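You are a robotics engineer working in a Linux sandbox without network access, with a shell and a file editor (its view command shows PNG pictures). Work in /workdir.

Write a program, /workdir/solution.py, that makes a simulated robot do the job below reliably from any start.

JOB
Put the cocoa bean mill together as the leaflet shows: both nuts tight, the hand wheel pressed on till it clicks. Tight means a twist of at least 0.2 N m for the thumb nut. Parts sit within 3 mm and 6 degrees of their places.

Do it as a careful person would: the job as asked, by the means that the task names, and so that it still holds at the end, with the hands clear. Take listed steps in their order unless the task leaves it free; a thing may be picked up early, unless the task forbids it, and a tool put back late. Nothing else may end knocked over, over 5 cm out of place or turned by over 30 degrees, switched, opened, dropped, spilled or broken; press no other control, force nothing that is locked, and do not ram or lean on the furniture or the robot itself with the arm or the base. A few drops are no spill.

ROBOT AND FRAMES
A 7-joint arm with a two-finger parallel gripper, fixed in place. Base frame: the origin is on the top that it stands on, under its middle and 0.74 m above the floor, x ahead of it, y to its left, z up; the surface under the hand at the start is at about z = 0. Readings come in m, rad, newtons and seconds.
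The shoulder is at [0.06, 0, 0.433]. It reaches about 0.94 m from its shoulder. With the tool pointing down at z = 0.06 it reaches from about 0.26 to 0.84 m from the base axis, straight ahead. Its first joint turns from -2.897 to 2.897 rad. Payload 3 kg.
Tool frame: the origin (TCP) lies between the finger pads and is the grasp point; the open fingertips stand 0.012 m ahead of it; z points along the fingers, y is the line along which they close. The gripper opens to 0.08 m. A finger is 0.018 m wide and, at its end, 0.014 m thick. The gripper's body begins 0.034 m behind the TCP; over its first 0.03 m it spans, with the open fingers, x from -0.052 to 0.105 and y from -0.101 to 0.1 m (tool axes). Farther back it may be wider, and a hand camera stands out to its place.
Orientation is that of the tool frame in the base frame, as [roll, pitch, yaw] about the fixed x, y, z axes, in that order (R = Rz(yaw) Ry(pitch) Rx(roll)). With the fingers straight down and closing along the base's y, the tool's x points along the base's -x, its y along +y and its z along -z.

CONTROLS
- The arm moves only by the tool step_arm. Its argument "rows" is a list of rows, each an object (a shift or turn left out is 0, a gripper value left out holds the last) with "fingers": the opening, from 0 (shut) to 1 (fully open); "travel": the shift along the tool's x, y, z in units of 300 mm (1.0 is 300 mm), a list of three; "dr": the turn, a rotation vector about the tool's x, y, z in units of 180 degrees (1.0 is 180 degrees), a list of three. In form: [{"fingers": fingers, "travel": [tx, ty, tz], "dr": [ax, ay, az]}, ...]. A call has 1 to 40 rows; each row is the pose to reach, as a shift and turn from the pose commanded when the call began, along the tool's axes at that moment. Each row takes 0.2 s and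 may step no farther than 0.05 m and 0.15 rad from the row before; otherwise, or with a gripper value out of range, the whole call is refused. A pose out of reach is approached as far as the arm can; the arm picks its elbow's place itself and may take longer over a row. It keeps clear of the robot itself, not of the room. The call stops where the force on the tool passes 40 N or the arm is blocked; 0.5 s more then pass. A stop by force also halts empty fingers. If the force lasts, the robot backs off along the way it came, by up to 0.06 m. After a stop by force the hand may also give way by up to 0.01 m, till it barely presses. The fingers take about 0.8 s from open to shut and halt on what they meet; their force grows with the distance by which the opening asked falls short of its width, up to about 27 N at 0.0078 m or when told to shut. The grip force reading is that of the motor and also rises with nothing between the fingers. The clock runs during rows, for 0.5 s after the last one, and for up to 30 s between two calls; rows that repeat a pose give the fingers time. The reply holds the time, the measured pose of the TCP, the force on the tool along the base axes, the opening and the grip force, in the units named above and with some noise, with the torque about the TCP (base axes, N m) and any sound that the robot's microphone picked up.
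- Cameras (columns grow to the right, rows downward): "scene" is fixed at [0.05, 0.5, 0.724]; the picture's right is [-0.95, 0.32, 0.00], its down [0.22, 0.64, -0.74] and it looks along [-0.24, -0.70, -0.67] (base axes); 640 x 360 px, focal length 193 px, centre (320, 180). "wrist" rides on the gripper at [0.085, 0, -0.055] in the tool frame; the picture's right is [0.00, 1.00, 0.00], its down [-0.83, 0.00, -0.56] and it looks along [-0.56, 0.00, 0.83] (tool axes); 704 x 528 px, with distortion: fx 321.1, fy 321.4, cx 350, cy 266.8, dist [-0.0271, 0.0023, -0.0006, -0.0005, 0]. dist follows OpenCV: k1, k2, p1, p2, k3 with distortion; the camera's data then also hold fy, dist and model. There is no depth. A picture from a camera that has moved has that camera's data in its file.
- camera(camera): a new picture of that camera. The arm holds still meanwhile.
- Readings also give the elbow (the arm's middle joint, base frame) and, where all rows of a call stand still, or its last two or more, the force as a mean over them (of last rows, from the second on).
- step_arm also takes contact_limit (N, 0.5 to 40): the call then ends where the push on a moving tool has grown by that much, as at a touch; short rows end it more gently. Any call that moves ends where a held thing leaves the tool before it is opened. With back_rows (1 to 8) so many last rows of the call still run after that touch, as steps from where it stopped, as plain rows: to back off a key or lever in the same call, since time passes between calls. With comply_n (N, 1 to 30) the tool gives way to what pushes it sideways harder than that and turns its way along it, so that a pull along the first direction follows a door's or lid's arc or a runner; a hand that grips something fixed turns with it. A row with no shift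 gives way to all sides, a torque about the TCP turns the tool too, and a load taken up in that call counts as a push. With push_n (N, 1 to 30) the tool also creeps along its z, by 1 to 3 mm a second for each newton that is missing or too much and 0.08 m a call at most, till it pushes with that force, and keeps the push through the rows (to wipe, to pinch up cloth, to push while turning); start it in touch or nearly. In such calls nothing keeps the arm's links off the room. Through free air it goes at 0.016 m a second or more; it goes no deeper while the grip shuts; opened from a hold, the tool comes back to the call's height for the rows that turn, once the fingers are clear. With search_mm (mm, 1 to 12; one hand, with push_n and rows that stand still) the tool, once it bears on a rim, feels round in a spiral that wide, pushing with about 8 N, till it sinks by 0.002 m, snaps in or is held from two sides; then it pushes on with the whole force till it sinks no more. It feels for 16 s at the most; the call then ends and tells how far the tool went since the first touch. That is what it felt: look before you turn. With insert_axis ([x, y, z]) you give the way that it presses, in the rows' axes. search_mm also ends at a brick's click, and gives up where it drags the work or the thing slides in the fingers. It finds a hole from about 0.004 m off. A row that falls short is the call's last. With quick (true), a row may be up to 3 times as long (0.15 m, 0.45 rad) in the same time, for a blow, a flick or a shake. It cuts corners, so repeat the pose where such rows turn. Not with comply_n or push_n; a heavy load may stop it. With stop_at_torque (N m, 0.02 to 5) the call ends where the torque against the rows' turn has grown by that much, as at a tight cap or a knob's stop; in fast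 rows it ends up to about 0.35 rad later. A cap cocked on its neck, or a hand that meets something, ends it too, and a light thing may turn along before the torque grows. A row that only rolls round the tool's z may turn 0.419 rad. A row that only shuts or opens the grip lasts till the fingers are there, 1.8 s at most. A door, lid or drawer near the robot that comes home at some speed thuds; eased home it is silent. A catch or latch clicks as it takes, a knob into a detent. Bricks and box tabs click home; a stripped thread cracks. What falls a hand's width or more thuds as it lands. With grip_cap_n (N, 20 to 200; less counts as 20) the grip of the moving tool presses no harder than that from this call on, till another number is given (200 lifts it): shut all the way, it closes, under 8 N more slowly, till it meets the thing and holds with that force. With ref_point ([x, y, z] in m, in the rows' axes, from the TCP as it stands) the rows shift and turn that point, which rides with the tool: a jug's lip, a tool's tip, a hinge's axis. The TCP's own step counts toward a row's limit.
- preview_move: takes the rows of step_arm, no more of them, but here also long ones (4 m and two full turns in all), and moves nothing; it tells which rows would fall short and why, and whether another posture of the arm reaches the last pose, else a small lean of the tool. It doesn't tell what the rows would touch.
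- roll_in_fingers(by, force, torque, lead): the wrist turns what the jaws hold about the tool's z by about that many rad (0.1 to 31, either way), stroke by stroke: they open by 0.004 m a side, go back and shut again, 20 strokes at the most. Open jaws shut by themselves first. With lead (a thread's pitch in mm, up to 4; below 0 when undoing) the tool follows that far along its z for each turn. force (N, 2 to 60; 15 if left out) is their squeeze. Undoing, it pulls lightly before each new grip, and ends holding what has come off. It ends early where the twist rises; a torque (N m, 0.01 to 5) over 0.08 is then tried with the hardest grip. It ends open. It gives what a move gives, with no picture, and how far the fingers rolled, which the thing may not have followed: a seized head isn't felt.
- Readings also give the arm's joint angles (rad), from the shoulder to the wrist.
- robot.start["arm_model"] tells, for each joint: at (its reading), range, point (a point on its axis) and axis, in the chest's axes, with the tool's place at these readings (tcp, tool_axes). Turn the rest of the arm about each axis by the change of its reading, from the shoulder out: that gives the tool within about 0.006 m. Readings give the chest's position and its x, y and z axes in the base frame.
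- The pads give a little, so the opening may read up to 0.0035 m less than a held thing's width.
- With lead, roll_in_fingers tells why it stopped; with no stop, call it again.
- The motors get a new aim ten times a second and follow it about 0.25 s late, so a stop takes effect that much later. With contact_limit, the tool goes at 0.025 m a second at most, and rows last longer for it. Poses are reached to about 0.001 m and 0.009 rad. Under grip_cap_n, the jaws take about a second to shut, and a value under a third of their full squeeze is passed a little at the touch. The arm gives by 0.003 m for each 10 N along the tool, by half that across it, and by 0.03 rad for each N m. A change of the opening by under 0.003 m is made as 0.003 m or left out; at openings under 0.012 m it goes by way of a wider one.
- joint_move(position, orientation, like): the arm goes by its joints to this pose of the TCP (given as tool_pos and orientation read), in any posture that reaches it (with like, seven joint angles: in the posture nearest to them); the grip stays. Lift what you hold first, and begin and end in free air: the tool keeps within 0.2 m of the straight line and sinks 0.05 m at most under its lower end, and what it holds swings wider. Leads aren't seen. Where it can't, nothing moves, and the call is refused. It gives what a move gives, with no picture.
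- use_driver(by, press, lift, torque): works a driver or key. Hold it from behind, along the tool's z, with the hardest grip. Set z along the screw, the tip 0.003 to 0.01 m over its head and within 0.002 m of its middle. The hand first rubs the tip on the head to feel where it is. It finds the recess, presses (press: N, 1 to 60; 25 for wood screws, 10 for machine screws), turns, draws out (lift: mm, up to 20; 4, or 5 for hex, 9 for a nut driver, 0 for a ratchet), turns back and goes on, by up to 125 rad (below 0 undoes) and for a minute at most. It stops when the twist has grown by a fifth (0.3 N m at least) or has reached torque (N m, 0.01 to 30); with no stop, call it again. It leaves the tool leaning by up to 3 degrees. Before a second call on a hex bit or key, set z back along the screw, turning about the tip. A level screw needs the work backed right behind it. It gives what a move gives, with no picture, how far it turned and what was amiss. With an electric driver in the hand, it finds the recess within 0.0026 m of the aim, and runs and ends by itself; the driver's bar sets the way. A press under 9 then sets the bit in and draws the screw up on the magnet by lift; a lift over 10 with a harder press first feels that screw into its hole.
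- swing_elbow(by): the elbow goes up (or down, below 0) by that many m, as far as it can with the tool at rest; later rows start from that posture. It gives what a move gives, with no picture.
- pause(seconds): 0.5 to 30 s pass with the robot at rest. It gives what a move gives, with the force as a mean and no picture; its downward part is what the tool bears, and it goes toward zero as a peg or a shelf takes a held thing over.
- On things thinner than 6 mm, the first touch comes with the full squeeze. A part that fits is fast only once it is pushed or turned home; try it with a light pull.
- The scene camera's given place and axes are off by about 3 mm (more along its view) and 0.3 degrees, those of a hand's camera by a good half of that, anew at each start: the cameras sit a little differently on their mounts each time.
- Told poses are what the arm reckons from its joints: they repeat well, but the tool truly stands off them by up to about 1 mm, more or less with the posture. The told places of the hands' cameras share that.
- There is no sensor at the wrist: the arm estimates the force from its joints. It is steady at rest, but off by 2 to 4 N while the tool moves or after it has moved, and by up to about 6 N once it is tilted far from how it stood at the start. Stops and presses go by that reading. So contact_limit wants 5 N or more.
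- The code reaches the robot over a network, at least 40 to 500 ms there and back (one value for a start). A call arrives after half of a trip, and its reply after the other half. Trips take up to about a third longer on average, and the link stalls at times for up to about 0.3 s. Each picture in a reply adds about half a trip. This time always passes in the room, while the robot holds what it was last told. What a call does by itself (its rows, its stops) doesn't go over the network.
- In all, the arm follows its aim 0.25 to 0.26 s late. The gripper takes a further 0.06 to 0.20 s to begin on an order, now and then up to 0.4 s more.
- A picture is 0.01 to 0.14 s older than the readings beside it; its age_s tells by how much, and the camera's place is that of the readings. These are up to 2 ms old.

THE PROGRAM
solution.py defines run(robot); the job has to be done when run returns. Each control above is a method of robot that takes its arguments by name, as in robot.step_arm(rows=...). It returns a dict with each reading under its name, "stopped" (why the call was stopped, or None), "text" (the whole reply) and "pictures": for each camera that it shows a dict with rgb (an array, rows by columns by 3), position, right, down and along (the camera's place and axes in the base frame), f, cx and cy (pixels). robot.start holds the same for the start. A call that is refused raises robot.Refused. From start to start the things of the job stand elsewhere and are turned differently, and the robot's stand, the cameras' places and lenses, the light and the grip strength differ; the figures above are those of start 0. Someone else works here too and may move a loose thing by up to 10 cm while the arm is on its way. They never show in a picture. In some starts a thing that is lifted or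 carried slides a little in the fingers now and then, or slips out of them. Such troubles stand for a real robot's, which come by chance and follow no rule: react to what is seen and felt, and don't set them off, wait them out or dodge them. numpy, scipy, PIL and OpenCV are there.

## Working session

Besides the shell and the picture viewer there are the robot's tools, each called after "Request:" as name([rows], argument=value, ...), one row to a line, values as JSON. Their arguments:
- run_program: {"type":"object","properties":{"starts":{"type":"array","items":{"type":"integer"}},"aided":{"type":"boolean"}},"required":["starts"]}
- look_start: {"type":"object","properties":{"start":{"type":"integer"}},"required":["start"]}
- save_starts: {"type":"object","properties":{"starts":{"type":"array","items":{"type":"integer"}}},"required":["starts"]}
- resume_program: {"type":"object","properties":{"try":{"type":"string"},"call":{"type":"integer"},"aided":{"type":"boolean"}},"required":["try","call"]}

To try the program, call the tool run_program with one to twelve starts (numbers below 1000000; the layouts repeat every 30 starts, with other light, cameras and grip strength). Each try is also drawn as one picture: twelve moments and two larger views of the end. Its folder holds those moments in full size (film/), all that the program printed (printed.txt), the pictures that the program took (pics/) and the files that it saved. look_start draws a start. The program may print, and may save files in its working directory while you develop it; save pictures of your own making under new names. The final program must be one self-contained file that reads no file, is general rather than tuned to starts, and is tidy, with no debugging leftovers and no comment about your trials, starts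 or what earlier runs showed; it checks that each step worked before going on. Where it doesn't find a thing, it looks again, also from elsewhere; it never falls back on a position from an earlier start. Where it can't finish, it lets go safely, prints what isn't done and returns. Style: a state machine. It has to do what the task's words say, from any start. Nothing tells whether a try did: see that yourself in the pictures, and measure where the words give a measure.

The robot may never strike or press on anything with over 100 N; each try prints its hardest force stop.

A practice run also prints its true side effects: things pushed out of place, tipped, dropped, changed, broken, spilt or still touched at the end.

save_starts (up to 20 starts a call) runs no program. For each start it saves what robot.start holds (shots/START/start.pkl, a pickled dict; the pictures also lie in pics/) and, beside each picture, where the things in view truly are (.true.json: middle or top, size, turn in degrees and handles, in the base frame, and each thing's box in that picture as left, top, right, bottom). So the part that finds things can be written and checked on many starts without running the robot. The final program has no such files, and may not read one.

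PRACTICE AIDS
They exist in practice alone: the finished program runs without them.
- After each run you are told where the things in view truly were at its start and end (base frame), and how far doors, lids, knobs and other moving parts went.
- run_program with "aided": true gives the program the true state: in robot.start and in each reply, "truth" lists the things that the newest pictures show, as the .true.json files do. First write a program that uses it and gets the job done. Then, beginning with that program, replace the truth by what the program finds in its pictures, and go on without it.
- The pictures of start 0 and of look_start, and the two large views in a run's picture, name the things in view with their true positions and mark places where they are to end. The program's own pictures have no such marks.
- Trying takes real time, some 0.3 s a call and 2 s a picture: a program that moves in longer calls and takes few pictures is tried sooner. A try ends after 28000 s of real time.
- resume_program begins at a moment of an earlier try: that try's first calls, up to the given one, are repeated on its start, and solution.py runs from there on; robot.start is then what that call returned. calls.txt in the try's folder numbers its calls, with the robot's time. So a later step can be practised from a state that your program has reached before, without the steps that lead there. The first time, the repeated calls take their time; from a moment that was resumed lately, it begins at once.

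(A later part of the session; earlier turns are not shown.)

```bash
cd /workdir && cat src/h_arm.py src/j_room.py
```

```text
# --------------------------------------------------------------------------
# Driving the arm
# --------------------------------------------------------------------------

class Slipped(Exception):
    """What the fingers held has left them."""


class Arm:
    """The robot's controls in terms of poses, with its latest readings."""

    ROW_TIME, MOST_ROWS = 0.2, 40
    GENTLE = 0.012

    def __init__(self, robot):
        self.robot = robot
        self.kinematics = Kinematics(robot.start)
        self.mount = np.zeros(6)
        self.held_width, self.heard = None, ''
        self.note(robot.start)
        self.camera = inverse(self.pose) @ View(robot.start['pictures']['wrist']).told

    def note(self, reply):
        """Takes in a reply; tells whether the call ran to its end."""
        self.pose = transform(reply['tool_pos'], Rotation.from_euler('xyz', reply['orientation']).as_matrix())
        self.q, self.width = np.array(reply['joint angles']), reply['grip_width']
        text = reply.get('text', '')
        self.heard += ''.join(line for line in text.splitlines() if line.startswith('heard'))
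        if self.held_width is not None and ('left the tool' in text or self.width < 0.7 * self.held_width - MM):
            self.held_width = None
            raise Slipped
        return reply.get('stopped') is None

    def send(self, steps, opening=None, **options):
        """Runs steps, given as transforms from the pose at the call's start."""
        rows = [{'travel': (step[:3, 3] / 0.3).tolist(), 'dr': (rotvec_of(step) / np.pi).tolist()} for step in steps]
        if opening is not None:
            for row in rows:
                row['fingers'] = float(np.clip(opening / WIDEST, 0, 1))
        return self.note(self.robot.step_arm(rows=rows, **options))

    def glide(self, *goals, speed=0.15, **options):
        """Moves the tool along straight lines through the goals; tells whether nothing stopped it."""
        path = [self.pose]
        for goal in goals:
            distance, angle = gap(path[-1], goal)
            count = int(max(distance / (speed * self.ROW_TIME), angle / 0.14)) + 1
            path += [blend(path[-1], goal, (i + 1) / count) for i in range(count)]
        for first in range(0, len(path) - 1, self.MOST_ROWS):
            steps = inverse(path[first]) @ np.array(path[first + 1:first + 1 + self.MOST_ROWS])
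            if not self.send(steps, **options):
                return False
        return True

    def creep(self, *goals, speed=0.025, limit=10):
        """Like glide, but slowly, and it ends at a touch."""
        return self.glide(*goals, speed=speed, contact_limit=limit)

    def press(self, direction, force, search):
        """Pushes along a direction, feeling round for a hole that many mm wide, till the tool sinks no more."""
        self.send([np.eye(4)] * 3, push_n=force, search_mm=search, insert_axis=(direction @ self.pose[:3, :3]).tolist())

    def screw(self, angle, pitch, torque):
        """Rolls what is between the fingers along its thread; tells whether that ended at the torque."""
        self.held_width = None
        reply = self.robot.roll_in_fingers(by=angle, force=15, torque=torque, lead=np.sign(angle) * pitch / MM)
        return not self.note(reply) and 'torque asked' in reply['stopped']

    def swing(self, q):
        """Goes to a posture by the joints, in halves where the whole move is refused; tells whether it got there."""
        goal = self.kinematics.forward(q)[0]
        angles = Rotation.from_matrix(goal[:3, :3]).as_euler('xyz')
        try:
            reply = self.robot.joint_move(position=goal[:3, 3].tolist(), orientation=angles.tolist(), like=q.tolist())
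        except self.robot.Refused:
            return np.abs(q - self.q).max() > 0.2 and self.swing((self.q + q) / 2) and self.swing(q)
        return self.note(reply) and gap(self.pose, goal)[0] < 0.01

    def bear(self, q):
        """Like swing, but at the even pace that suits a load."""
        poses = self.kinematics.forward(np.linspace(self.q, q, 200))
        rows = np.cumsum([0] + [max(d / 0.029, a / 0.135) for d, a in map(gap, poses, poses[1:])])
        stops = np.searchsorted(rows, np.linspace(0, rows[-1], int(rows[-1] * 1.1) + 2)[1:] - 1e-9)
        if not self.glide(*poses[stops], speed=0.17):
            return False
        return np.abs(q - self.q).max() < 0.12 or self.swing(q)

    def grip(self, opening):
        self.held_width = None
        self.send([np.eye(4)] * 2, opening)

    def take_hold(self, width):
        """Shuts the fingers; tells whether they have met a thing of that width."""
        self.grip(0.0)
        if -0.003 < self.width - width < 0.0017:
            self.held_width = self.width
        return self.held_width is not None

    def view_of(self, reply):
        """The reply's picture from the hand, with the fingers masked out."""
        view = View(reply['pictures']['wrist'], self.mount)
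        self.pose = view.told @ inverse(self.camera)
        view.hide([apply(self.pose, piece) for piece in finger_outlines(self.width)])
        return view

    def look(self):
        return self.view_of(self.robot.camera(camera='wrist'))

    def steady_look(self):
        self.note(self.robot.pause(seconds=0.5))
        return self.look()


# --------------------------------------------------------------------------
# Planning postures and ways that keep clear of things
# --------------------------------------------------------------------------

# Nothing that stands on the table, the leaflet aside, is as high as this.
SAFE_LEVEL = 0.125


class Reach:
    """The tool's way to a working pose: straight from `above` to `ready`, and straight on to `work`."""

    def __init__(self, index, poses, postures, cost):
        self.index, self.cost = index, cost
        self.work, self.ready, self.above = poses
        self.ready_posture, self.above_posture = postures

    def move(self, change):
        self.work, self.ready, self.above = change @ self.work, change @ self.ready, change @ self.above


class Load:
    """A part's boxes, its pose for each working pose, what it has to keep clear of, and by how much."""

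    def __init__(self, boxes, poses, obstacles, least):
        self.boxes, self.poses, self.obstacles, self.least = boxes, poses, obstacles, least


def tightness(room):
    return 200 * np.maximum(0, 0.008 - room)


class Planner:
    """Plans for the arm with a given gripper body among given obstacles."""

    WAY_GAP = 0.02

    def __init__(self, arm, body, obstacles):
        self.arm, self.kinematics, self.body, self.obstacles = arm, arm.kinematics, body, obstacles

    def hand_clearance(self, poses):
        return self.obstacles.clearance(self.body, poses)

    def arm_clearance(self, q):
        links = self.kinematics.links(q)[:, ARM_BALLS[:, 0].astype(int)]
        balls = np.einsum('nkab,kb->nka', links[..., :3, :3], ARM_BALLS[:, 1:4] * MM) + links[..., :3, 3]
        gaps = self.obstacles.distances(balls.reshape(-1, 3)).min(1).reshape(len(links), -1) - ARM_BALLS[:, 4] * MM
        return np.minimum(gaps.min(1), Boxes.FAR)

    def clearance(self, q):
        return np.minimum(self.arm_clearance(q), self.hand_clearance(self.kinematics.forward(q)))

    def postures(self, goals):
        """The best posture for each goal, and its cost: infinite where no posture keeps the links clear."""
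        q, reached = self.kinematics.postures(goals)
        room = np.full(reached.shape, -1.0)
        if reached.any():
            room[reached] = self.arm_clearance(q[reached])
        cost = self.kinematics.awkwardness(q) + 0.03 * np.sum((q - self.arm.q) ** 2, 2)
        cost = np.where(room > 0, cost + 40 * np.maximum(0, 0.02 - room), np.inf)
        best = np.arange(len(q)), cost.argmin(1)
        return q[best], cost[best]

    def follow(self, q, goals):
        """Carries postures on to nearby goals; tells which get there with the links clear."""
        moved, reached = self.kinematics.solve(np.asarray(goals), q, rounds=14, relax=False)
        return moved, reached & (np.abs(moved - q).max(1) < 1.0) & (self.arm_clearance(moved) > 0)

    def is_open(self, a, b):
        """Whether the joints can go straight from a to b, with room to spare except near the ends."""
        q = np.linspace(a, b, int(np.abs(b - a).max() / 0.02) + 5)
        places = self.kinematics.forward(q)[:, :3, 3]
        room = self.clearance(q)
        start, end = (room[i] - MM + 0.15 * np.linalg.norm(places - places[i], axis=1) for i in (0, -1))
        return bool(np.all(room >= np.minimum(self.WAY_GAP, np.minimum(start, end))))

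    def raised(self, q, height):
        """A posture like q with the tool higher, drawn in toward the shoulder where it has to be."""
        pose = self.kinematics.forward(q)[0]
        inward = unit((self.kinematics.shoulder - pose[:3, 3]) * (1, 1, 0))
        goals = [shift(*(height * (Z_AXIS + share * inward))) @ pose for share in (0, 0.5, -0.5, 1, -1)]
        moved, good = self.follow(np.tile(q, (len(goals), 1)), goals)
        return moved[good.argmax()] if good.any() and height > 0 else q

    def ways(self, goal):
        """Open ways to a posture as lists of postures: the lowest first, and then those round by some other posture."""
        start = self.arm.q
        heights = (0, 0.04, 0.09, 0.16, 0.26)
        ups = [q for q in (self.raised(start, h) for h in heights) if self.is_open(start, q)]
        downs = [q for q in (self.raised(goal, h) for h in heights) if self.is_open(q, goal)]
        pairs = sorted(itertools.product(range(len(ups)), range(len(downs))), key=lambda p: (max(p), sum(p)))
        for i, j in pairs:
            if self.is_open(ups[i], downs[j]):
                yield [ups[i], downs[j], goal]
        chance = np.random.default_rng(0)
        for spread in np.linspace(0, 0.6, 40):
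            via = (start + goal) / 2
            via[1:6] = -0.1, 0, 2.1, 0, 1.0
            via = np.clip(via + spread * chance.normal(size=7), self.kinematics.low, self.kinematics.high)
            if self.clearance(via)[0] > self.WAY_GAP:
                up = next((q for q in ups if self.is_open(q, via)), None)
                down = None if up is None else next((q for q in downs if self.is_open(via, q)), None)
                if down is not None:
                    yield [up, via, down, goal]

    def legs(self, a, b):
        """Cuts a move into legs over which the tool strays little from a straight line."""
        places = self.kinematics.forward(np.linspace(a, b, 9))[:, :3, 3]
        stray = np.linalg.norm(places - np.linspace(places[0], places[-1], 9), axis=1).max()
        if stray < 0.14 and places[:, 2].min() > min(places[0, 2], places[-1, 2]) - 0.03:
            return [b] if np.abs(b - a).max() > 0.003 else []
        return self.legs(a, (a + b) / 2) + self.legs((a + b) / 2, b)

    def travel(self, goal):
        """Takes the arm to a posture; tells whether it got there."""
        go = self.arm.swing if self.arm.held_width is None else self.arm.bear
        for attempt in range(3):
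            way = next(itertools.islice(self.ways(goal), attempt, None), None)
            if way is None:
                return False
            if all(go(q) for a, b in zip([self.arm.q] + way, way) for q in self.legs(a, b)):
                return True
        return False

    def ranked(self, goals, costs, least):
        """The indices of the goals that the hand has room at, the best first and in batches, with their costs."""
        order = np.flatnonzero(np.isfinite(costs) & self.kinematics.may_reach(goals))
        order = order[np.argsort(costs[order])]
        for first in range(0, len(order), 600):
            some = order[first:first + 600]
            room = self.hand_clearance(goals[some])
            some, room = some[room > least], room[room > least]
            some = some[np.argsort(costs[some] + tightness(room))]
            yield from (some[i:i + 60] for i in range(0, len(some), 60))

    def visit(self, goals, costs):
        """Goes to the best of several poses; tells whether it got to one."""
        goals = np.asarray(goals)
        for batch in self.ranked(goals, costs, 0.008):
            q, cost = self.postures(goals[batch])
            if any(np.isfinite(cost[i]) and self.travel(q[i]) for i in np.argsort(cost + costs[batch])[:3]):
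                return True
        return False

    def reach(self, works, costs, leads, load, least):
        """The best Reach to any of the working poses, with `ready` at the shifts `leads` from them, or None."""
        leads = np.broadcast_to(leads, (len(works), 3))
        for batch in self.ranked(works, costs, least):
            q, cost = self.postures(works[batch])
            q, good = self.follow(q, displaced(works[batch], leads[batch]))
            good &= np.isfinite(cost)
            for slant in (0, 0.8, -0.6) if good.any() else ():
                chosen = batch[good]
                moves = self.ways_out(works[chosen], leads[chosen], slant, load.boxes.lowest(load.poses[chosen]))
                reach = self.best_way_out(chosen, works, moves, q[good], cost[good] + costs[chosen], load, least)
                if reach is not None:
                    return reach
        return None

    def ways_out(self, works, leads, slant, load_levels):
        """Ten shifts from each working pose: three to `ready`, and six up from there at a slant from the shoulder."""
        height = np.maximum(0, SAFE_LEVEL - leads[:, 2] - np.minimum(self.body.lowest(works), load_levels))
        outward = unit((works[:, :3, 3] - self.kinematics.shoulder) * (1, 1, 0))
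        rises = height[:, None] * (Z_AXIS + slant * outward)
        shares = np.arange(10)[:, None]
        return np.minimum(shares / 3, 1) * leads[:, None] + np.maximum((shares - 3) / 6, 0) * rises[:, None]

    def best_way_out(self, chosen, works, moves, q, costs, load, least):
        """The best Reach along the moves from the chosen working poses, or None."""
        path = displaced(works[chosen, None], moves)
        room = self.hand_clearance(path.reshape(-1, 4, 4)).reshape(-1, 10).min(1)
        load_room = load.obstacles.clearance(load.boxes, displaced(load.poses[chosen, None], moves).reshape(-1, 4, 4))
        high, good = self.follow(q, path[:, -1])
        good &= (room > least) & (load_room.reshape(-1, 10).min(1) > load.least)
        costs = np.where(good, costs + 0.3 * self.kinematics.awkwardness(high) + tightness(room), np.inf)
        i = costs.argmin()
        return Reach(chosen[i], path[i, [0, 3, -1]], (q[i], high[i]), costs[i]) if good[i] else None




# --------------------------------------------------------------------------
# What is known of the table
# --------------------------------------------------------------------------

def slab(top):
    return Boxes.around([box(-3000, 3000, -3000, 3000, -300, top / MM)])


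# The hand keeps off the table's far corner and the walls round it (the mill's axes).
OUT_OF_BOUNDS = Boxes.around([box(470, 725, 240, 440, 0, 120), box(-2000, 2000, 440, 900, 0, 2000),
                              box(725, 1200, -2000, 2000, 0, 2000)])
LEAFLET_BOXES = Boxes.joined([
    Boxes.around([box(-213, 213, 0, 80, 0, 300)]).moved(shift(y=-0.0985) @ turn(X_AXIS, -0.47)),
    Boxes.around([box(-213, 213, 15, 100, 0, 268), box(-213, 213, -30, 15, 0, 120)])])

# The room that the hand needs to bring the wheel and the pan to the mill.
LANES = Boxes.around([box(60, 240, -70, 40, 0, 100), box(-40, 40, -200, -50, 0, 100)])

# The slots of the roller rest, in its axes.
REST_SLOTS = [turn(Z_AXIS, yaw) @ shift(0, y, 0.027) for yaw in (0, np.pi) for y in (-0.033, 0.033)]


class Thing:
    def __init__(self, kind, pose):
        self.kind, self.pose = kind, pose

    @property
    def middle(self):
        return apply(self.pose, self.kind.shape.centre)


class Room:
    """The mill's frame, the leaflet, the parts that are on the mill, the things that lie loose, and bare table."""

    def __init__(self):
        self.mill = self.leaflet = None
        self.fitted, self.loose = [], []
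        self.bare = np.zeros((0, 3))

    def of_kind(self, kind):
        return [thing for thing in self.loose if thing.kind is kind]

    def mill_solids(self):
        return [(FRAME, self.mill)] + [(t.kind.shape, t.pose) for t in self.fitted]

    def solids(self, without=None):
        """All that can hide things in a picture, as (shape, pose)."""
        return (self.mill_solids() + [(t.kind.shape, t.pose) for t in self.loose if t is not without]
                + [(STAND, np.eye(4))] + [(LEAFLET, self.leaflet)] * (self.leaflet is not None))

    def hides(self, point, eyes):
        """For each eye, whether something stands between it and the point."""
        return np.any([shape.cast(apply(inverse(pose), point), (eyes - point) @ pose[:3, :3])[0] < 1
                       for shape, pose in self.solids()], 0)

    def obstacles(self, without=(), level=0.0, mill=True):
        """What the arm has to keep clear of, with all below a level. An unseen leaflet could be anywhere."""
        if self.leaflet is None:
            return Boxes.joined([STAND.boxes, slab(LEAFLET.high[2])])
        things = [thing for thing in self.loose + self.fitted * mill if thing not in without]
        return Boxes.joined([STAND.boxes, OUT_OF_BOUNDS.moved(self.mill), LEAFLET_BOXES.moved(self.leaflet), slab(level)]
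                            + [FRAME.boxes.moved(self.mill)] * mill + [t.kind.shape.boxes.moved(t.pose) for t in things])


class Finder:
    """Finds things in a set of pictures. `known` is what else is there, as (shape, pose)."""

    LEAFLET_FOOT = shift(y=0.0965)

    def __init__(self, views):
        self.views = [view for view in views if view is not None]
        self.charts = [Chart(view) for view in self.views]

    def matches(self, kind, stencil, known, count):
        """Things where a stencil matches, each with its score, the best first."""
        found = [match for chart in self.charts for match in chart.without(known).search(stencil, count)]
        return [(score, Thing(kind, pose)) for score, pose in sorted(found, key=lambda match: -match[0])]

    def upright(self, kind, known, count=1, least=0.72):
        """Up to `count` poses of upright things of a kind, the best first."""
        poses = []
        for score, thing in self.matches(kind, kind.stencils[0], known, 45):
            fresh = all(gap(thing.pose, other)[0] > 0.018 for other in poses)
            if score > least and fresh and len(poses) < count:
                fit = fit_shape(kind.shape, thing.pose, self.views, reaches=(3, 2, 2), others=known)
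                if fit.score > 0.3:
                    poses.append(fit.pose)
        return poses

    def leads(self, kind, known):
        """Points at which a thing of a kind may be lying in one way or another, the likeliest first."""
        found = [match for stencil in kind.stencils for match in self.matches(kind, stencil, known, 12)]
        points = []
        for score, thing in sorted(found, key=lambda match: -match[0]):
            if score > 0.62 and all(np.linalg.norm(thing.middle - point) > kind.shape.radius for point in points):
                points.append(thing.middle)
        return points

    def identify(self, kind, near, known):
        """The pose of a thing near a point, by the way of lying that close pictures bear out best; or None."""
        fits = []
        for stencil in kind.stencils:
            things = [thing for _, thing in self.matches(kind, stencil, known, 12)
                      if np.linalg.norm(thing.middle - near) < kind.shape.radius + 0.02]
            for thing, quarter in itertools.product(things[:2], range(int(np.ceil(stencil.turns / 1.58)) or 1)):
                axes = shift(*thing.middle)
                seed = axes @ turn(Z_AXIS, quarter * np.pi / 2) @ inverse(axes) @ thing.pose
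                fits.append(fit_shape(kind.shape, seed, self.views, FLAT, (7, 4, 2.5, 1.5), known, axes))
        best = max(fits, key=Fit.evidence, default=None)
        return best.pose if best is not None and best.score > 0.4 else None

    def bare_table(self, mill):
        """Points round the mill at which the pictures show nothing but wood."""
        points = apply(mill, list(itertools.product(np.arange(-0.5, 0.51, 0.02), np.arange(-0.3, 0.15, 0.02), [0])))
        wood = [cv2.blur(chart.layers[..., WOOD], (41, 41)).take(chart.cells(np.zeros((1, 3)), points)[0] // 8)
                for chart in self.charts]
        return points[np.max(wood + [np.zeros(len(points))], 0) > 0.88]

    def leaflet(self, mill):
        """The leaflet, which faces one of the mill's long sides, or None."""
        stencil = Stencil(LEAFLET, self.LEAFLET_FOOT, keep=lambda points: points[:, 1] < 0.03)
        grid = itertools.product((0, np.pi), np.arange(-0.2, 0.2, 0.02), np.arange(0.13, 0.31, 0.012),
                                 np.arange(-0.3, 0.3, 0.05))
        poses = [mill @ turn(Z_AXIS, side) @ flat_pose(x, y, yaw) for side, x, y, yaw in grid]
        places = np.array([place_of(pose) for pose in poses])
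        known = [(FRAME, mill), (STAND, np.eye(4))]
        score, pose = max((chart.without(known).polish(stencil, places, 0.02) for chart in self.charts),
                          key=lambda match: match[0])
        return pose if score > 0.7 else None

    def on_rest(self, kind, rest, known):
        """Like upright, for a roller in one of the rest's slots. Its brass tip tells the drive roller."""
        def brass(slot):
            tip = np.c_[np.linspace(0.064, 0.074, 6), np.zeros(6), np.full(6, slot[2, 3] + 0.002)]
            return max((chart.layers.take(chart.cells(np.array([place_of(slot)]), tip) + BRASS).mean()
                        for chart in self.charts), default=0)

        slots = [rest @ slot for slot in REST_SLOTS]
        slots = [slot for slot in slots if all(gap(slot, pose)[0] > 0.02 for _, pose in known)]
        if kind is DRIVE:
            slots = [slot for slot in sorted(slots, key=brass)[-1:] if brass(slot) > 0.2]
        fits = [fit_shape(kind.shape, slot, self.views, (0.002, 0.001, 0, 0, 0, 0.01), (3, 2, 2), known, axes=slot)
                for slot in slots]
        return [fit.pose for fit in sorted(fits, key=lambda fit: fit.score)[-1:] if fit.score > 0.35]
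```

```bash
cd /workdir && cat src/i_kinds.py src/a_base.py src/g_body.py src/d_parts.py
```

```text
# --------------------------------------------------------------------------
# The kinds of parts, how each is held, and the leaflet's steps
# --------------------------------------------------------------------------

TABLE_GAP = 0.002
LEANS = np.radians(np.arange(-75, 76, 5))

# The room left beside each open finger, and what it costs to make do with that.
SLACKS = ((0.006, 0.0), (0.003, 0.6))


def pointing_down(lean):
    """The tool's attitude as it shuts along y and leans about that line. A lean above 0 raises the camera."""
    return turn(X_AXIS, np.pi) @ turn(Y_AXIS, lean)


def leaning(poses):
    """How far tools lean from pointing straight down, in rad."""
    return np.arccos(np.clip(-poses[..., 2, 2], -1, 1))


class Grasps:
    """Grasps of a part where it lies, all at one opening.

    `works` are the tool's poses, and `helds` the part's poses in the tool's axes once the fingers have shut.
    """

    def __init__(self, works, helds, costs, width, opening):
        self.works, self.helds, self.costs, self.width, self.opening = works, helds, costs, width, opening


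class Hold:
    """A way to hold a part for fitting it, told for the part upright: point, width and `back` in mm, angles in degrees.

    The fingers shut either side of the point along a level line; `back` draws the tool back along its own axis.
    """

    def __init__(self, point, closing, width, lean=0, cost=0.0, back=0.0):
        self.tool = (shift(*np.multiply(point, MM)) @ turn(Z_AXIS, np.radians(closing + 90))
                     @ pointing_down(np.radians(lean)) @ shift(z=-back * MM))
        self.held, self.width, self.cost = inverse(self.tool), width * MM, cost

    def grasps(self, kind, pose):
        works = pose @ kind.twins @ self.tool
        works = works[(leaning(works) < 1.35) & (np.abs(works[:, 2, 1]) < 0.3)]
        helds, costs = np.tile(self.held, (len(works), 1, 1)), self.cost + 1.2 * leaning(works)
        return [Grasps(works, helds, costs + extra, self.width, self.width + 2 * slack)
                for slack, extra in SLACKS if len(works)]


class Pinch:
    """Two opposite faces that serve for moving a part on the table however it lies, as the box between them (mm)."""

    TOOLS = np.array([pointing_down(lean) @ shift(x, 0, z)
                      for lean, x, z in itertools.product(LEANS, (0, -0.005, 0.005), (0, -0.005, -0.009))])

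    def __init__(self, solid, across, cost=0.0):
        low, high = solid.min(0) * MM, solid.max(0) * MM
        self.axis, self.width, self.middle, self.cost = np.eye(3)[across], (high - low)[across], (low + high) / 2, cost
        patch = np.array(list(itertools.product(*np.linspace(low, high, 7).T)))
        self.patch = patch[patch[:, across] == low[across]]

    def frames(self, kind, pose):
        """Axes between the faces with y across them and z upward, each with the part's pose as that twin."""
        twins = pose @ kind.twins
        slopes = np.abs(twins[:, 2, :3] @ self.axis)
        frames = {}
        for twin, sign in itertools.product(twins[slopes < min(0.35, slopes.min() + 0.05)], (1, -1)):
            y = sign * twin[:3, :3] @ self.axis
            x = unit(np.cross(y, Z_AXIS))
            frame = transform(apply(twin, self.middle), np.c_[x, y, np.cross(x, y)])
            frames[tuple(np.round(frame.ravel(), 4) + 0.0)] = frame, twin
        return np.reshape(list(frames.values()), (-1, 2, 1, 4, 4)).transpose(1, 0, 2, 3, 4)

    def grasps(self, kind, pose, aside):
        """Fingers that shut at a skew to the faces, or `aside` of their middle, draw the part into line."""
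        frames, twins = self.frames(kind, pose)
        square = (frames @ self.TOOLS).reshape(-1, 4, 4)
        back = np.repeat(np.linalg.inv(twins), len(self.TOOLS), 1).reshape(-1, 4, 4)
        skews = np.radians((0, -15, 15, -30, 30) if kind.axis is None else (0,))
        for skew, (slack, extra) in itertools.product(skews if len(frames) else (), SLACKS):
            opening = self.width / np.cos(skew) + 0.018 * np.tan(abs(skew)) + 2 * (slack + abs(aside))
            if opening > WIDEST:
                continue
            body = gripper(opening)
            works = (frames @ turn(Z_AXIS, skew) @ shift(y=aside) @ self.TOOLS).reshape(-1, 4, 4)
            lifts = np.maximum(0, TABLE_GAP - body.lowest(works))[:, None] * Z_AXIS
            works, helds = displaced(works, lifts), np.linalg.inv(back @ displaced(square, lifts))
            x, _, z = (helds[:, :3, :3] @ self.patch.T + helds[:, :3, 3:]).transpose(1, 0, 2)
            cover = np.mean((np.abs(x) < 0.0078) & (z > -0.007) & (z < 0.0108), 1)
            good = cover > 0.25
            if good.any():
                good[good] = kind.walls.clearance(body, back[good] @ works[good]) > MM
            if good.any():
                costs = (self.cost + extra + 1.7 * abs(skew) + 2 * (1 - cover) + 2 * leaning(works)
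                         + 20 * np.linalg.norm(helds[:, :3, :3] @ self.middle + helds[:, :3, 3], axis=1))
                yield Grasps(works[good], helds[good], costs[good], self.width, opening)


def about(axis, count):
    return [turn(axis, 2 * np.pi * i / count) for i in range(count)]


class Kind:
    """`twins` are the turns that leave a part as it looks, and `axis` is the one about which it is round."""

    def __init__(self, name, shape, twins, holds=(), pinches=(), axis=None, walls=None):
        self.name, self.shape, self.twins, self.axis = name, shape, np.array(twins), axis
        self.holds, self.pinches = sorted(holds, key=lambda hold: hold.cost), pinches
        self.walls = shape.boxes if walls is None else walls
        hull = ConvexHull(shape.corners - shape.centre)
        planes = np.unique(np.round(hull.equations, 6), axis=0)
        self.tips, self.faces = shape.corners[hull.vertices], planes[:, :3] / -planes[:, 3:]

    def settled(self, ups):
        """What points up once the part has toppled from attitudes in which the given directions of it point up.

        It falls on to the face that the plumb line from its centre passes through, again and again.
        """
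        following = np.argmax(self.faces @ self.faces.T, 1)
        for _ in range(3):
            following = following[following]
        return -unit(self.faces)[following[np.argmin(ups @ self.faces.T, -1)]]

    def tilt(self, ups):
        """How far the part is from upright when the given directions of it point up."""
        return np.arccos(np.clip(np.max(ups @ self.twins[:, 2, :3].T, -1), -1, 1))

    def at_rest(self, pose):
        """The pose in which the part ends on the table when it is let go at a pose."""
        lie = righting(pose[:3, :3] @ self.settled(pose[2, :3])) @ transform(rot=pose[:3, :3]) @ shift(*-self.shape.centre)
        return shift(*apply(pose, self.shape.centre)[:2], -apply(lie, self.tips)[:, 2].min()) @ lie

    def stencil_for(self, up):
        lie = righting(up) @ shift(*-self.shape.centre)
        alike = np.sum(self.twins[:, :3, :3] @ up @ up > 0.999) if self.axis is None else 1
        turns = 0.0 if self.axis is not None and abs(self.axis @ up) > 0.99 else 2 * np.pi / alike
        return Stencil(self.shape, shift(z=-apply(lie, self.tips)[:, 2].min()) @ lie, turns)

    def stencils(self):
        """One for each way in which the part is likely to come to rest, upright first."""
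        ends = self.settled(unit(np.random.default_rng(0).normal(size=(2000, 3))))
        if self.axis is Z_AXIS:
            ends = np.c_[np.zeros(len(ends)), np.hypot(ends[:, 0], ends[:, 1]), ends[:, 2]]
        ups, up = [], Z_AXIS
        while len(ends):
            alike = np.max(ends @ (self.twins[:, :3, :3] @ up).T, 1) > 0.997
            if not ups or alike.sum() > 25:
                ups.append(up)
            ends = ends[~alike]
            up = ends[0] if len(ends) else None
        return [self.stencil_for(up) for up in ups]

    def nearest_twin(self, goal, pose):
        """The pose nearest to `pose` in which the part looks as it does at `goal`."""
        twins = goal @ self.twins
        best = twins[np.argmax(np.einsum('nab,ab->n', twins[:, :3, :3], pose[:3, :3]))]
        if self.axis is not None:
            best = best @ turn(self.axis, rotvec_of(inverse(best) @ pose) @ self.axis)
        return best


def oblong_pinches(height):
    """For a bearing block or a clamp bar."""
    return ([Pinch(box(-8, 8, -8, 8, 0, height), across) for across in (0, 2)]
            + [Pinch(box(-7, 7, -33, 33, 0, min(height, 15)), 1), Pinch(box(-8, 8, 20, 33, 0, height), 0, 0.8),
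               Pinch(box(-8, 8, 26, 33, 0, height), 2, 0.8)])


def leaning_holds(point, closing, width, leans=(-10, 10, -20, 20, 30), cost=0.0):
    return [Hold(point, closing, width, lean, cost + 0.02 * abs(lean)) for lean in leans]


HALF_TURN = about(Z_AXIS, 2)
ROLLS = about(X_AXIS, 72)
BAR_FLIPS = [shift(z=0.006) @ flip @ shift(z=-0.006) for flip in about(X_AXIS, 2)]
ROLLER_PINCHES = [Pinch(box(-8, 8, -17.8, 17.8, -2, 2), 1)]

BLOCKS = Kind('bearing block', BLOCK, HALF_TURN, leaning_holds((0, 0, 18), 0, 16, (0, -10, 10, -20, 20, 30)),
              oblong_pinches(18))
BARS = Kind('clamp bar', BAR, [a @ b for a in BAR_FLIPS for b in HALF_TURN],
            [Hold((0, 0, 15.5), 0, 16)] + leaning_holds((0, 0, 17.3), 0, 16, cost=0.3), oblong_pinches(12))
NUTS = Kind('thumb nut', NUT, about(Z_AXIS, 36), [Hold((0, 0, 16.5), 0, 26.6)],
            [Pinch(box(-13.3, 13.3, 0, 0, 4, 15), 0)], Z_AXIS)
DRIVE = Kind('drive roller', DRIVE_ROLLER, ROLLS, [Hold((0, 0, 0), closing, 49.6, back=21.5) for closing in (0, 180)],
             ROLLER_PINCHES, X_AXIS)
IDLE = Kind('idle roller', IDLE_ROLLER, [a @ b for a in ROLLS for b in HALF_TURN], [Hold((0, 0, 0), 0, 49.6, back=21.5)],
            ROLLER_PINCHES, X_AXIS)
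WHEELS = Kind('hand wheel', WHEEL, about(Z_AXIS, 24),
              [Hold((0, 0, 22), 0, 57.5, lean, cost) for lean, cost in ((30, 0), (45, 0), (15, 0.4), (0, 1.5), (-20, 2.5))]
              + [Hold((0, 0, 25), 0, 57.5, 53, 0.3, back=3), Hold((0, 0, 28.7), 0, 57.5, 60, 0.6, back=5.5)],
              [Pinch(box(-28.75, 28.75, 0, 0, 16, 27), 0), Pinch(box(-12, 12, 0, 0, 0, 12), 0, 0.3),
               Pinch(box(-6, 6, 17, 27, 15.8, 29), 2, 0.8)], Z_AXIS)
HOPPERS = Kind('bean hopper', HOPPER, HALF_TURN,
               leaning_holds((0, 0, 105), 90, 11.6, (0, -10, 10, -20, 20, -30, 30, -45, 45)),
               [Pinch(box(x - 7, x + 7, -5.8, 5.8, 99, 107.2), 1, abs(x) / 25) for x in (0, 20)]
               + [Pinch(box(-33.5, 33.5, y - 7, y + 7, 94, 100.5), 0, 1.5) for y in (0, 38)]
               + [Pinch(box(x - 7, x + 7, 42.3, 45, z, z + 14), 1, 1.0)
                  for x, z in ((0, 0), (-34, 0), (34, 0), (-34, 25), (34, 25))], walls=HOPPER_WALLS)
PANS = Kind('nib pan', PAN, [np.eye(4)], [Hold((0, -62.5, 19.5), 180, 17.2, lean) for lean in (-10, 0, -20)],
            [Pinch(box(-8.6, 8.6, -69.5, -55, 8, 26.3), across) for across in (0, 2)]
            + [Pinch(box(x - 1.2, x + 1.2, y - 7, y + 7, 17, 29.8), 0, 1.0) for x in (-40, 40) for y in (-25, 0, 25)]
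            + [Pinch(box(x - 7, x + 7, y - 1.2, y + 1.2, 17, 29.8), 1, 1.0) for x in (-25, 25) for y in (-46.6, 46.6)],
            walls=PAN_WALLS)
RESTS = Kind('roller rest', REST, HALF_TURN)
MILLS = Kind('frame', FRAME, HALF_TURN)


class Step:
    """A part and its seat in the mill's axes (mm).

    The part goes in against `way`, carried `raised` over its seat. It first meets the mill `entry` out from the
    seat. The fingers bring it up to `short` from there, or `slack` more; `securing` names the state for the rest.
    """

    def __init__(self, name, kind, seat, way, entry, short=0, slack=3, raised=0, securing='release', rot=None):
        self.name, self.kind, self.way, self.securing = name, kind, way, securing
        self.entry, self.short, self.slack = entry * MM, short * MM, slack * MM
        self.seat = transform(np.multiply(seat, MM), rot)
        self.aim = shift(z=raised * MM) @ self.seat
        self.tries = 0


def leaflet_steps():
    def on_studs(name, kind, level, **options):
        return [Step('%s %s' % (side, name), kind, (x, 0, level), Z_AXIS, STUD_TOP - level, **options)
                for side, x in (('left', -STUD_X), ('right', STUD_X))]

    return (on_studs('bearing block', BLOCKS, WALL_TOP, slack=20)
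            + [Step('drive roller', DRIVE, (0, -ROLLER_Y, ROLLER_Z), Z_AXIS, 12),
               Step('idle roller', IDLE, (0, ROLLER_Y, ROLLER_Z), Z_AXIS, 12)]
            + on_studs('clamp bar', BARS, WALL_TOP + 18, slack=14)
            + on_studs('thumb nut', NUTS, WALL_TOP + 30, short=8, securing='tighten')
            + [Step('hand wheel', WHEELS, (64, -ROLLER_Y, ROLLER_Z), X_AXIS, 17, slack=20, securing='press_on',
                    rot=rotation(Y_AXIS * np.pi / 2)),
               Step('bean hopper', HOPPERS, (0, 0, 44), Z_AXIS, 43),
               Step('nib pan', PANS, (0, 1, 5.6), -Y_AXIS, 106, short=58, slack=6, raised=2,
                    securing='leave_halfway')])


import copy
import functools
import itertools

import cv2
import numpy as np
from scipy.ndimage import maximum_filter1d
from scipy.spatial import ConvexHull
from scipy.spatial.transform import Rotation

MM = 0.001
X_AXIS, Y_AXIS, Z_AXIS = np.eye(3)


# --------------------------------------------------------------------------
# Rigid transforms
# --------------------------------------------------------------------------

def unit(v):
    v = np.asarray(v, float)
    return v / (np.linalg.norm(v, axis=-1, keepdims=True) + 1e-12)


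def wrap(angle, period=2 * np.pi):
    return (angle + period / 2) % period - period / 2


def rotation(rotvec):
    return cv2.Rodrigues(np.asarray(rotvec, float))[0]


def rotvec_of(matrix):
    return Rotation.from_matrix(matrix[:3, :3]).as_rotvec()


def transform(position=(0, 0, 0), rot=None):
    pose = np.eye(4)
    pose[:3, 3] = position
    if rot is not None:
        pose[:3, :3] = rot
    return pose


def shift(x=0.0, y=0.0, z=0.0):
    return transform((x, y, z))


def turn(axis, angle):
    return transform(rot=rotation(np.asarray(axis, float) * angle))


def righting(up):
    """The least turn that makes a direction point up."""
    axis = np.cross(up, Z_AXIS)
    return turn(unit(axis) if np.linalg.norm(axis) > 1e-6 else X_AXIS, np.arccos(np.clip(up[2], -1, 1)))


def flat_pose(x, y, yaw, z=0.0):
    return shift(x, y, z) @ turn(Z_AXIS, yaw)


def twist(six):
    """The transform of a shift (first three) and a rotation vector (last three)."""
    return transform(six[:3], rotation(six[3:6]))


def inverse(pose):
    return transform(-pose[:3, :3].T @ pose[:3, 3], pose[:3, :3].T)


def apply(pose, points):
    return np.asarray(points, float) @ pose[:3, :3].T + pose[:3, 3]


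def displaced(poses, shifts):
    """Many poses, each moved by its own shift."""
    moves = np.zeros(np.shape(shifts)[:-1] + (4, 4))
    moves[..., :3, 3] = shifts
    return poses + moves


def yaw_of(pose):
    return np.arctan2(pose[1, 0], pose[0, 0])


def place_of(pose):
    return pose[0, 3], pose[1, 3], yaw_of(pose)


def gap(a, b):
    """Distance and angle between two poses."""
    return np.linalg.norm(a[:3, 3] - b[:3, 3]), np.linalg.norm(rotvec_of(inverse(a) @ b))


def blend(a, b, share):
    rot = a[:3, :3] @ rotation(rotvec_of(inverse(a) @ b) * share)
    return transform(a[:3, 3] + share * (b[:3, 3] - a[:3, 3]), rot)


# --------------------------------------------------------------------------
# The robot's own body, in mm
# --------------------------------------------------------------------------

WIDEST = 0.08
RELEASE_SLACK = 0.0025

# The gripper without its fingers, in the tool's axes, with 3 mm to spare.
HAND = Boxes.around([box(-24, 24, -105, 105, -55, -31.5), box(-34, 34, -106, 106, -108, -55),
                     box(-56, -29, -20, 20, -80, -38), box(63, 110, -19, 19, -83, -42),
                     box(25, 75, -11, 11, -99, -59), box(-25, 25, -97, 103, -159, -105)])

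# Balls round the arm's links at the zero posture: link, x, y, z, radius.
ARM_BALLS = np.array([
    (2, 60, 0, 620, 70), (2, 70, 0, 700, 75), (3, 142, 45, 749, 75), (3, 142, -45, 749, 75), (3, 70, 0, 830, 75),
    (4, 60, 0, 900, 65), (4, 60, 45, 975, 55), (4, 60, 75, 1055, 50), (4, 60, 72, 1133, 68),
    (5, 60, 0, 1133, 62), (5, 16, 0, 1128, 62), (5, -28, 0, 1115, 60), (5, -28, 0, 1165, 54),
    (6, -28, 0, 1205, 54)], float)

# The stand's plate, foot and pole, and the arm's column, in the base frame.
STAND = Shape({BLACK: [box(-202, 148, -131, 216, 67, 101.5), box(-115, 115, -80, 80, 0, 66),
                       box(-80, 80, -115, 115, 0, 66), box(-205, -135, 135, 205, 100, 1400),
                       box(-95, 135, -95, 95, 100, 330)]})


def fingers(opening):
    inner = opening / MM / 2
    return mirrored([box(-9, 9, inner, inner + 14.5, -7, 12), box(-10.5, 10.5, inner + 3, inner + 26.5, -34, -7)], 1)


def gripper(opening, load=None):
    """The boxes of the hand, its fingers and what they hold."""
    return Boxes.joined([HAND, Boxes.around(fingers(opening))] + ([] if load is None else [load]))


def finger_outlines(opening):
    """The convex pieces of both fingers as they look in a picture."""
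    def level(z, inner, outer, half):
        return box(-half, half, opening / MM / 2 + inner, opening / MM / 2 + outer, z, z)
    pieces = [np.vstack([level(12.5, -0.3, 12.5, 9.3), level(-6.5, -0.3, 15, 9.3)]),
              np.vstack([level(-5, 4, 15.5, 9.5), level(-24, 10, 27, 11), level(-36, 10, 27, 11)]),
              np.vstack([level(-24, 8, 27, 11), level(-45, -2, 27, 11)])]
    return [piece * MM for piece in mirrored(pieces, 1)]


# --------------------------------------------------------------------------
# The mill, in mm. Its own axes: x toward the hand wheel, y to the back, z up
# --------------------------------------------------------------------------

STUD_X, STUD_TOP = 51.0, 110.0
WALL_TOP = 61.8
ROLLER_Y, ROLLER_Z = 18.3, 74.6
THREAD_PITCH, NUT_TORQUE = 1.25 * MM, 0.35


def lying(points):
    """Lays a solid that was built along z along x."""
    return points[:, [2, 0, 1]]


def rounded(half_x, half_y, radius, z):
    a = np.radians([0, 30, 60, 90])
    arc = np.c_[half_x - radius + radius * np.cos(a), half_y - radius + radius * np.sin(a), np.full(4, z)]
    return np.vstack([arc, (arc * (-1, 1, 1))[::-1], arc * (-1, -1, 1), (arc * (1, -1, 1))[::-1]])


FRAME = Shape({
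    GREEN: [box(-81.8, 81.8, -56, 56, 0, 5.6), box(-43.2, 43.2, 49.8, 52, 5.6, 40)]
    + mirrored([box(43.2, 58.8, -51.7, 51.7, 5.6, WALL_TOP)]
               + mirrored([box(43.2, 58.8, 33.8, 41, WALL_TOP, 85.8)], 1), 0)
    + mirrored([box(-43.2, 43.2, 36.1, 40.4, 40, 50), box(-43.2, 43.2, 46.9, 52, 40, 50),
                box(-43.2, 43.2, 36.1, 52, 40, 44)], 1),
    STEEL: mirrored([np.vstack([rod(3.9, WALL_TOP, STUD_TOP - 1.5, STUD_X, 0, 16), ring(3, STUD_TOP, STUD_X, 0, 16)])]
                    + mirrored([rod(5.8, 5.6, 10.8, 71.2, 44.1, 12)], 1), 0)})
BLOCK = Shape({
    BRASS: [box(-8, 8, -33, 33, 0, 7.8), box(-8, 8, -12, 12, 7.8, 18)]
    + mirrored([np.vstack([box(-8, 8, 24.4, 33, 7.8, 15), box(-8, 8, 26.1, 33, 15, 18)[1::2]])], 1)},
    [oblong(4.4, 4.4, 18), oblong(4.4, 4.4, 0)])
BAR = Shape({STEEL: [box(-8, 8, -33, 33, 0, 12)]}, [ring(4.75, 12, sides=20), ring(4.75, 0, sides=20)])
NUT = Shape({BLACK: [rod(13.3, 4, 15), rod(7, 0, 4, sides=20)]}, [ring(4.1, 15, sides=20), ring(4.1, 0, sides=20)])
ROLLER_STEEL = [lying(solid) for solid in [rod(17.8, -24.8, 24.8), rod(5, -60, 60, sides=20)]
                + mirrored([rod(8, 39.5, 41, sides=20)], 2)]
IDLE_ROLLER = Shape({STEEL: ROLLER_STEEL}, rough=1)
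DRIVE_ROLLER = Shape({STEEL: ROLLER_STEEL,
                      BRASS: [lying(np.vstack([rod(4, 60, 76.6, sides=20), ring(2.8, 78, sides=20)]))]}, rough=1)
WHEEL = Shape({RED: [np.vstack([rod(28.75, 15.8, 27, sides=48), ring(26.8, 29, sides=48)]), rod(12, 0, 15.8)]},
              [ring(4.1, 0, sides=20)])
HOPPER = Shape({
    STEEL: mirrored([box(-41.7, 41.7, 42.3, 45, 0, 55.3)], 1)
    + [box(-33, 33, -45, 45, 53.3, 55.3), np.vstack([oblong(25, 12.3, 55.3), oblong(34, 51.3, 100.5)])],
    BLACK: [box(-32.4, 32.4, -5.8, 5.8, 99, 107.2)]},
    [oblong(31, 48, 100.5)])
PAN = Shape({STEEL: [np.vstack([rounded(41.2, 47.8, 3.7, 0), rounded(41.2, 47.8, 3.7, 29.8)])],
             BLACK: [box(-8.6, 8.6, -69.5, -47, 8, 26.3)]}, [rounded(38.8, 45.4, 2.7, 29.8)])
# The hopper and the pan as the hollow things that they are.
HOPPER_WALLS = Boxes.around(
    mirrored([box(-41.7, 41.7, 42.3, 45, 0, 55.3), box(-34, 34, 44, 51.3, 92, 100.5), box(-33, 33, 34, 44, 80, 94)], 1)
    + mirrored([box(30.5, 33.5, -45, 45, 80, 100.5)], 0)
    + [box(-33, 33, -45, 45, 53.3, 55.3), box(-30, 30, -34, 34, 55.3, 80), box(-32.4, 32.4, -5.8, 5.8, 99, 107.2)])
PAN_WALLS = Boxes.around(
    mirrored([box(38.8, 41.2, -47.8, 47.8, 0, 29.8)], 0) + mirrored([box(-41.2, 41.2, 45.4, 47.8, 0, 29.8)], 1)
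    + [box(-41.2, 41.2, -47.8, 47.8, 0, 2.4), box(-8.6, 8.6, -69.5, -47, 8, 26.3)])
REST = Shape({
    STEEL: [box(-61.8, 61.8, -50, 50, 0, 6)]
    + mirrored([box(46, 58, -27, 27, 6, 30), box(46, 58, -50, 50, 6, 22)]
               + mirrored([box(46, 58, 39, 50, 6, 30)], 1), 0)})
LEAFLET = Shape({STEEL: [np.vstack([oblong(210, 96.5, 0), box(-210, 210, 37, 39, 264, 265)])]})
```

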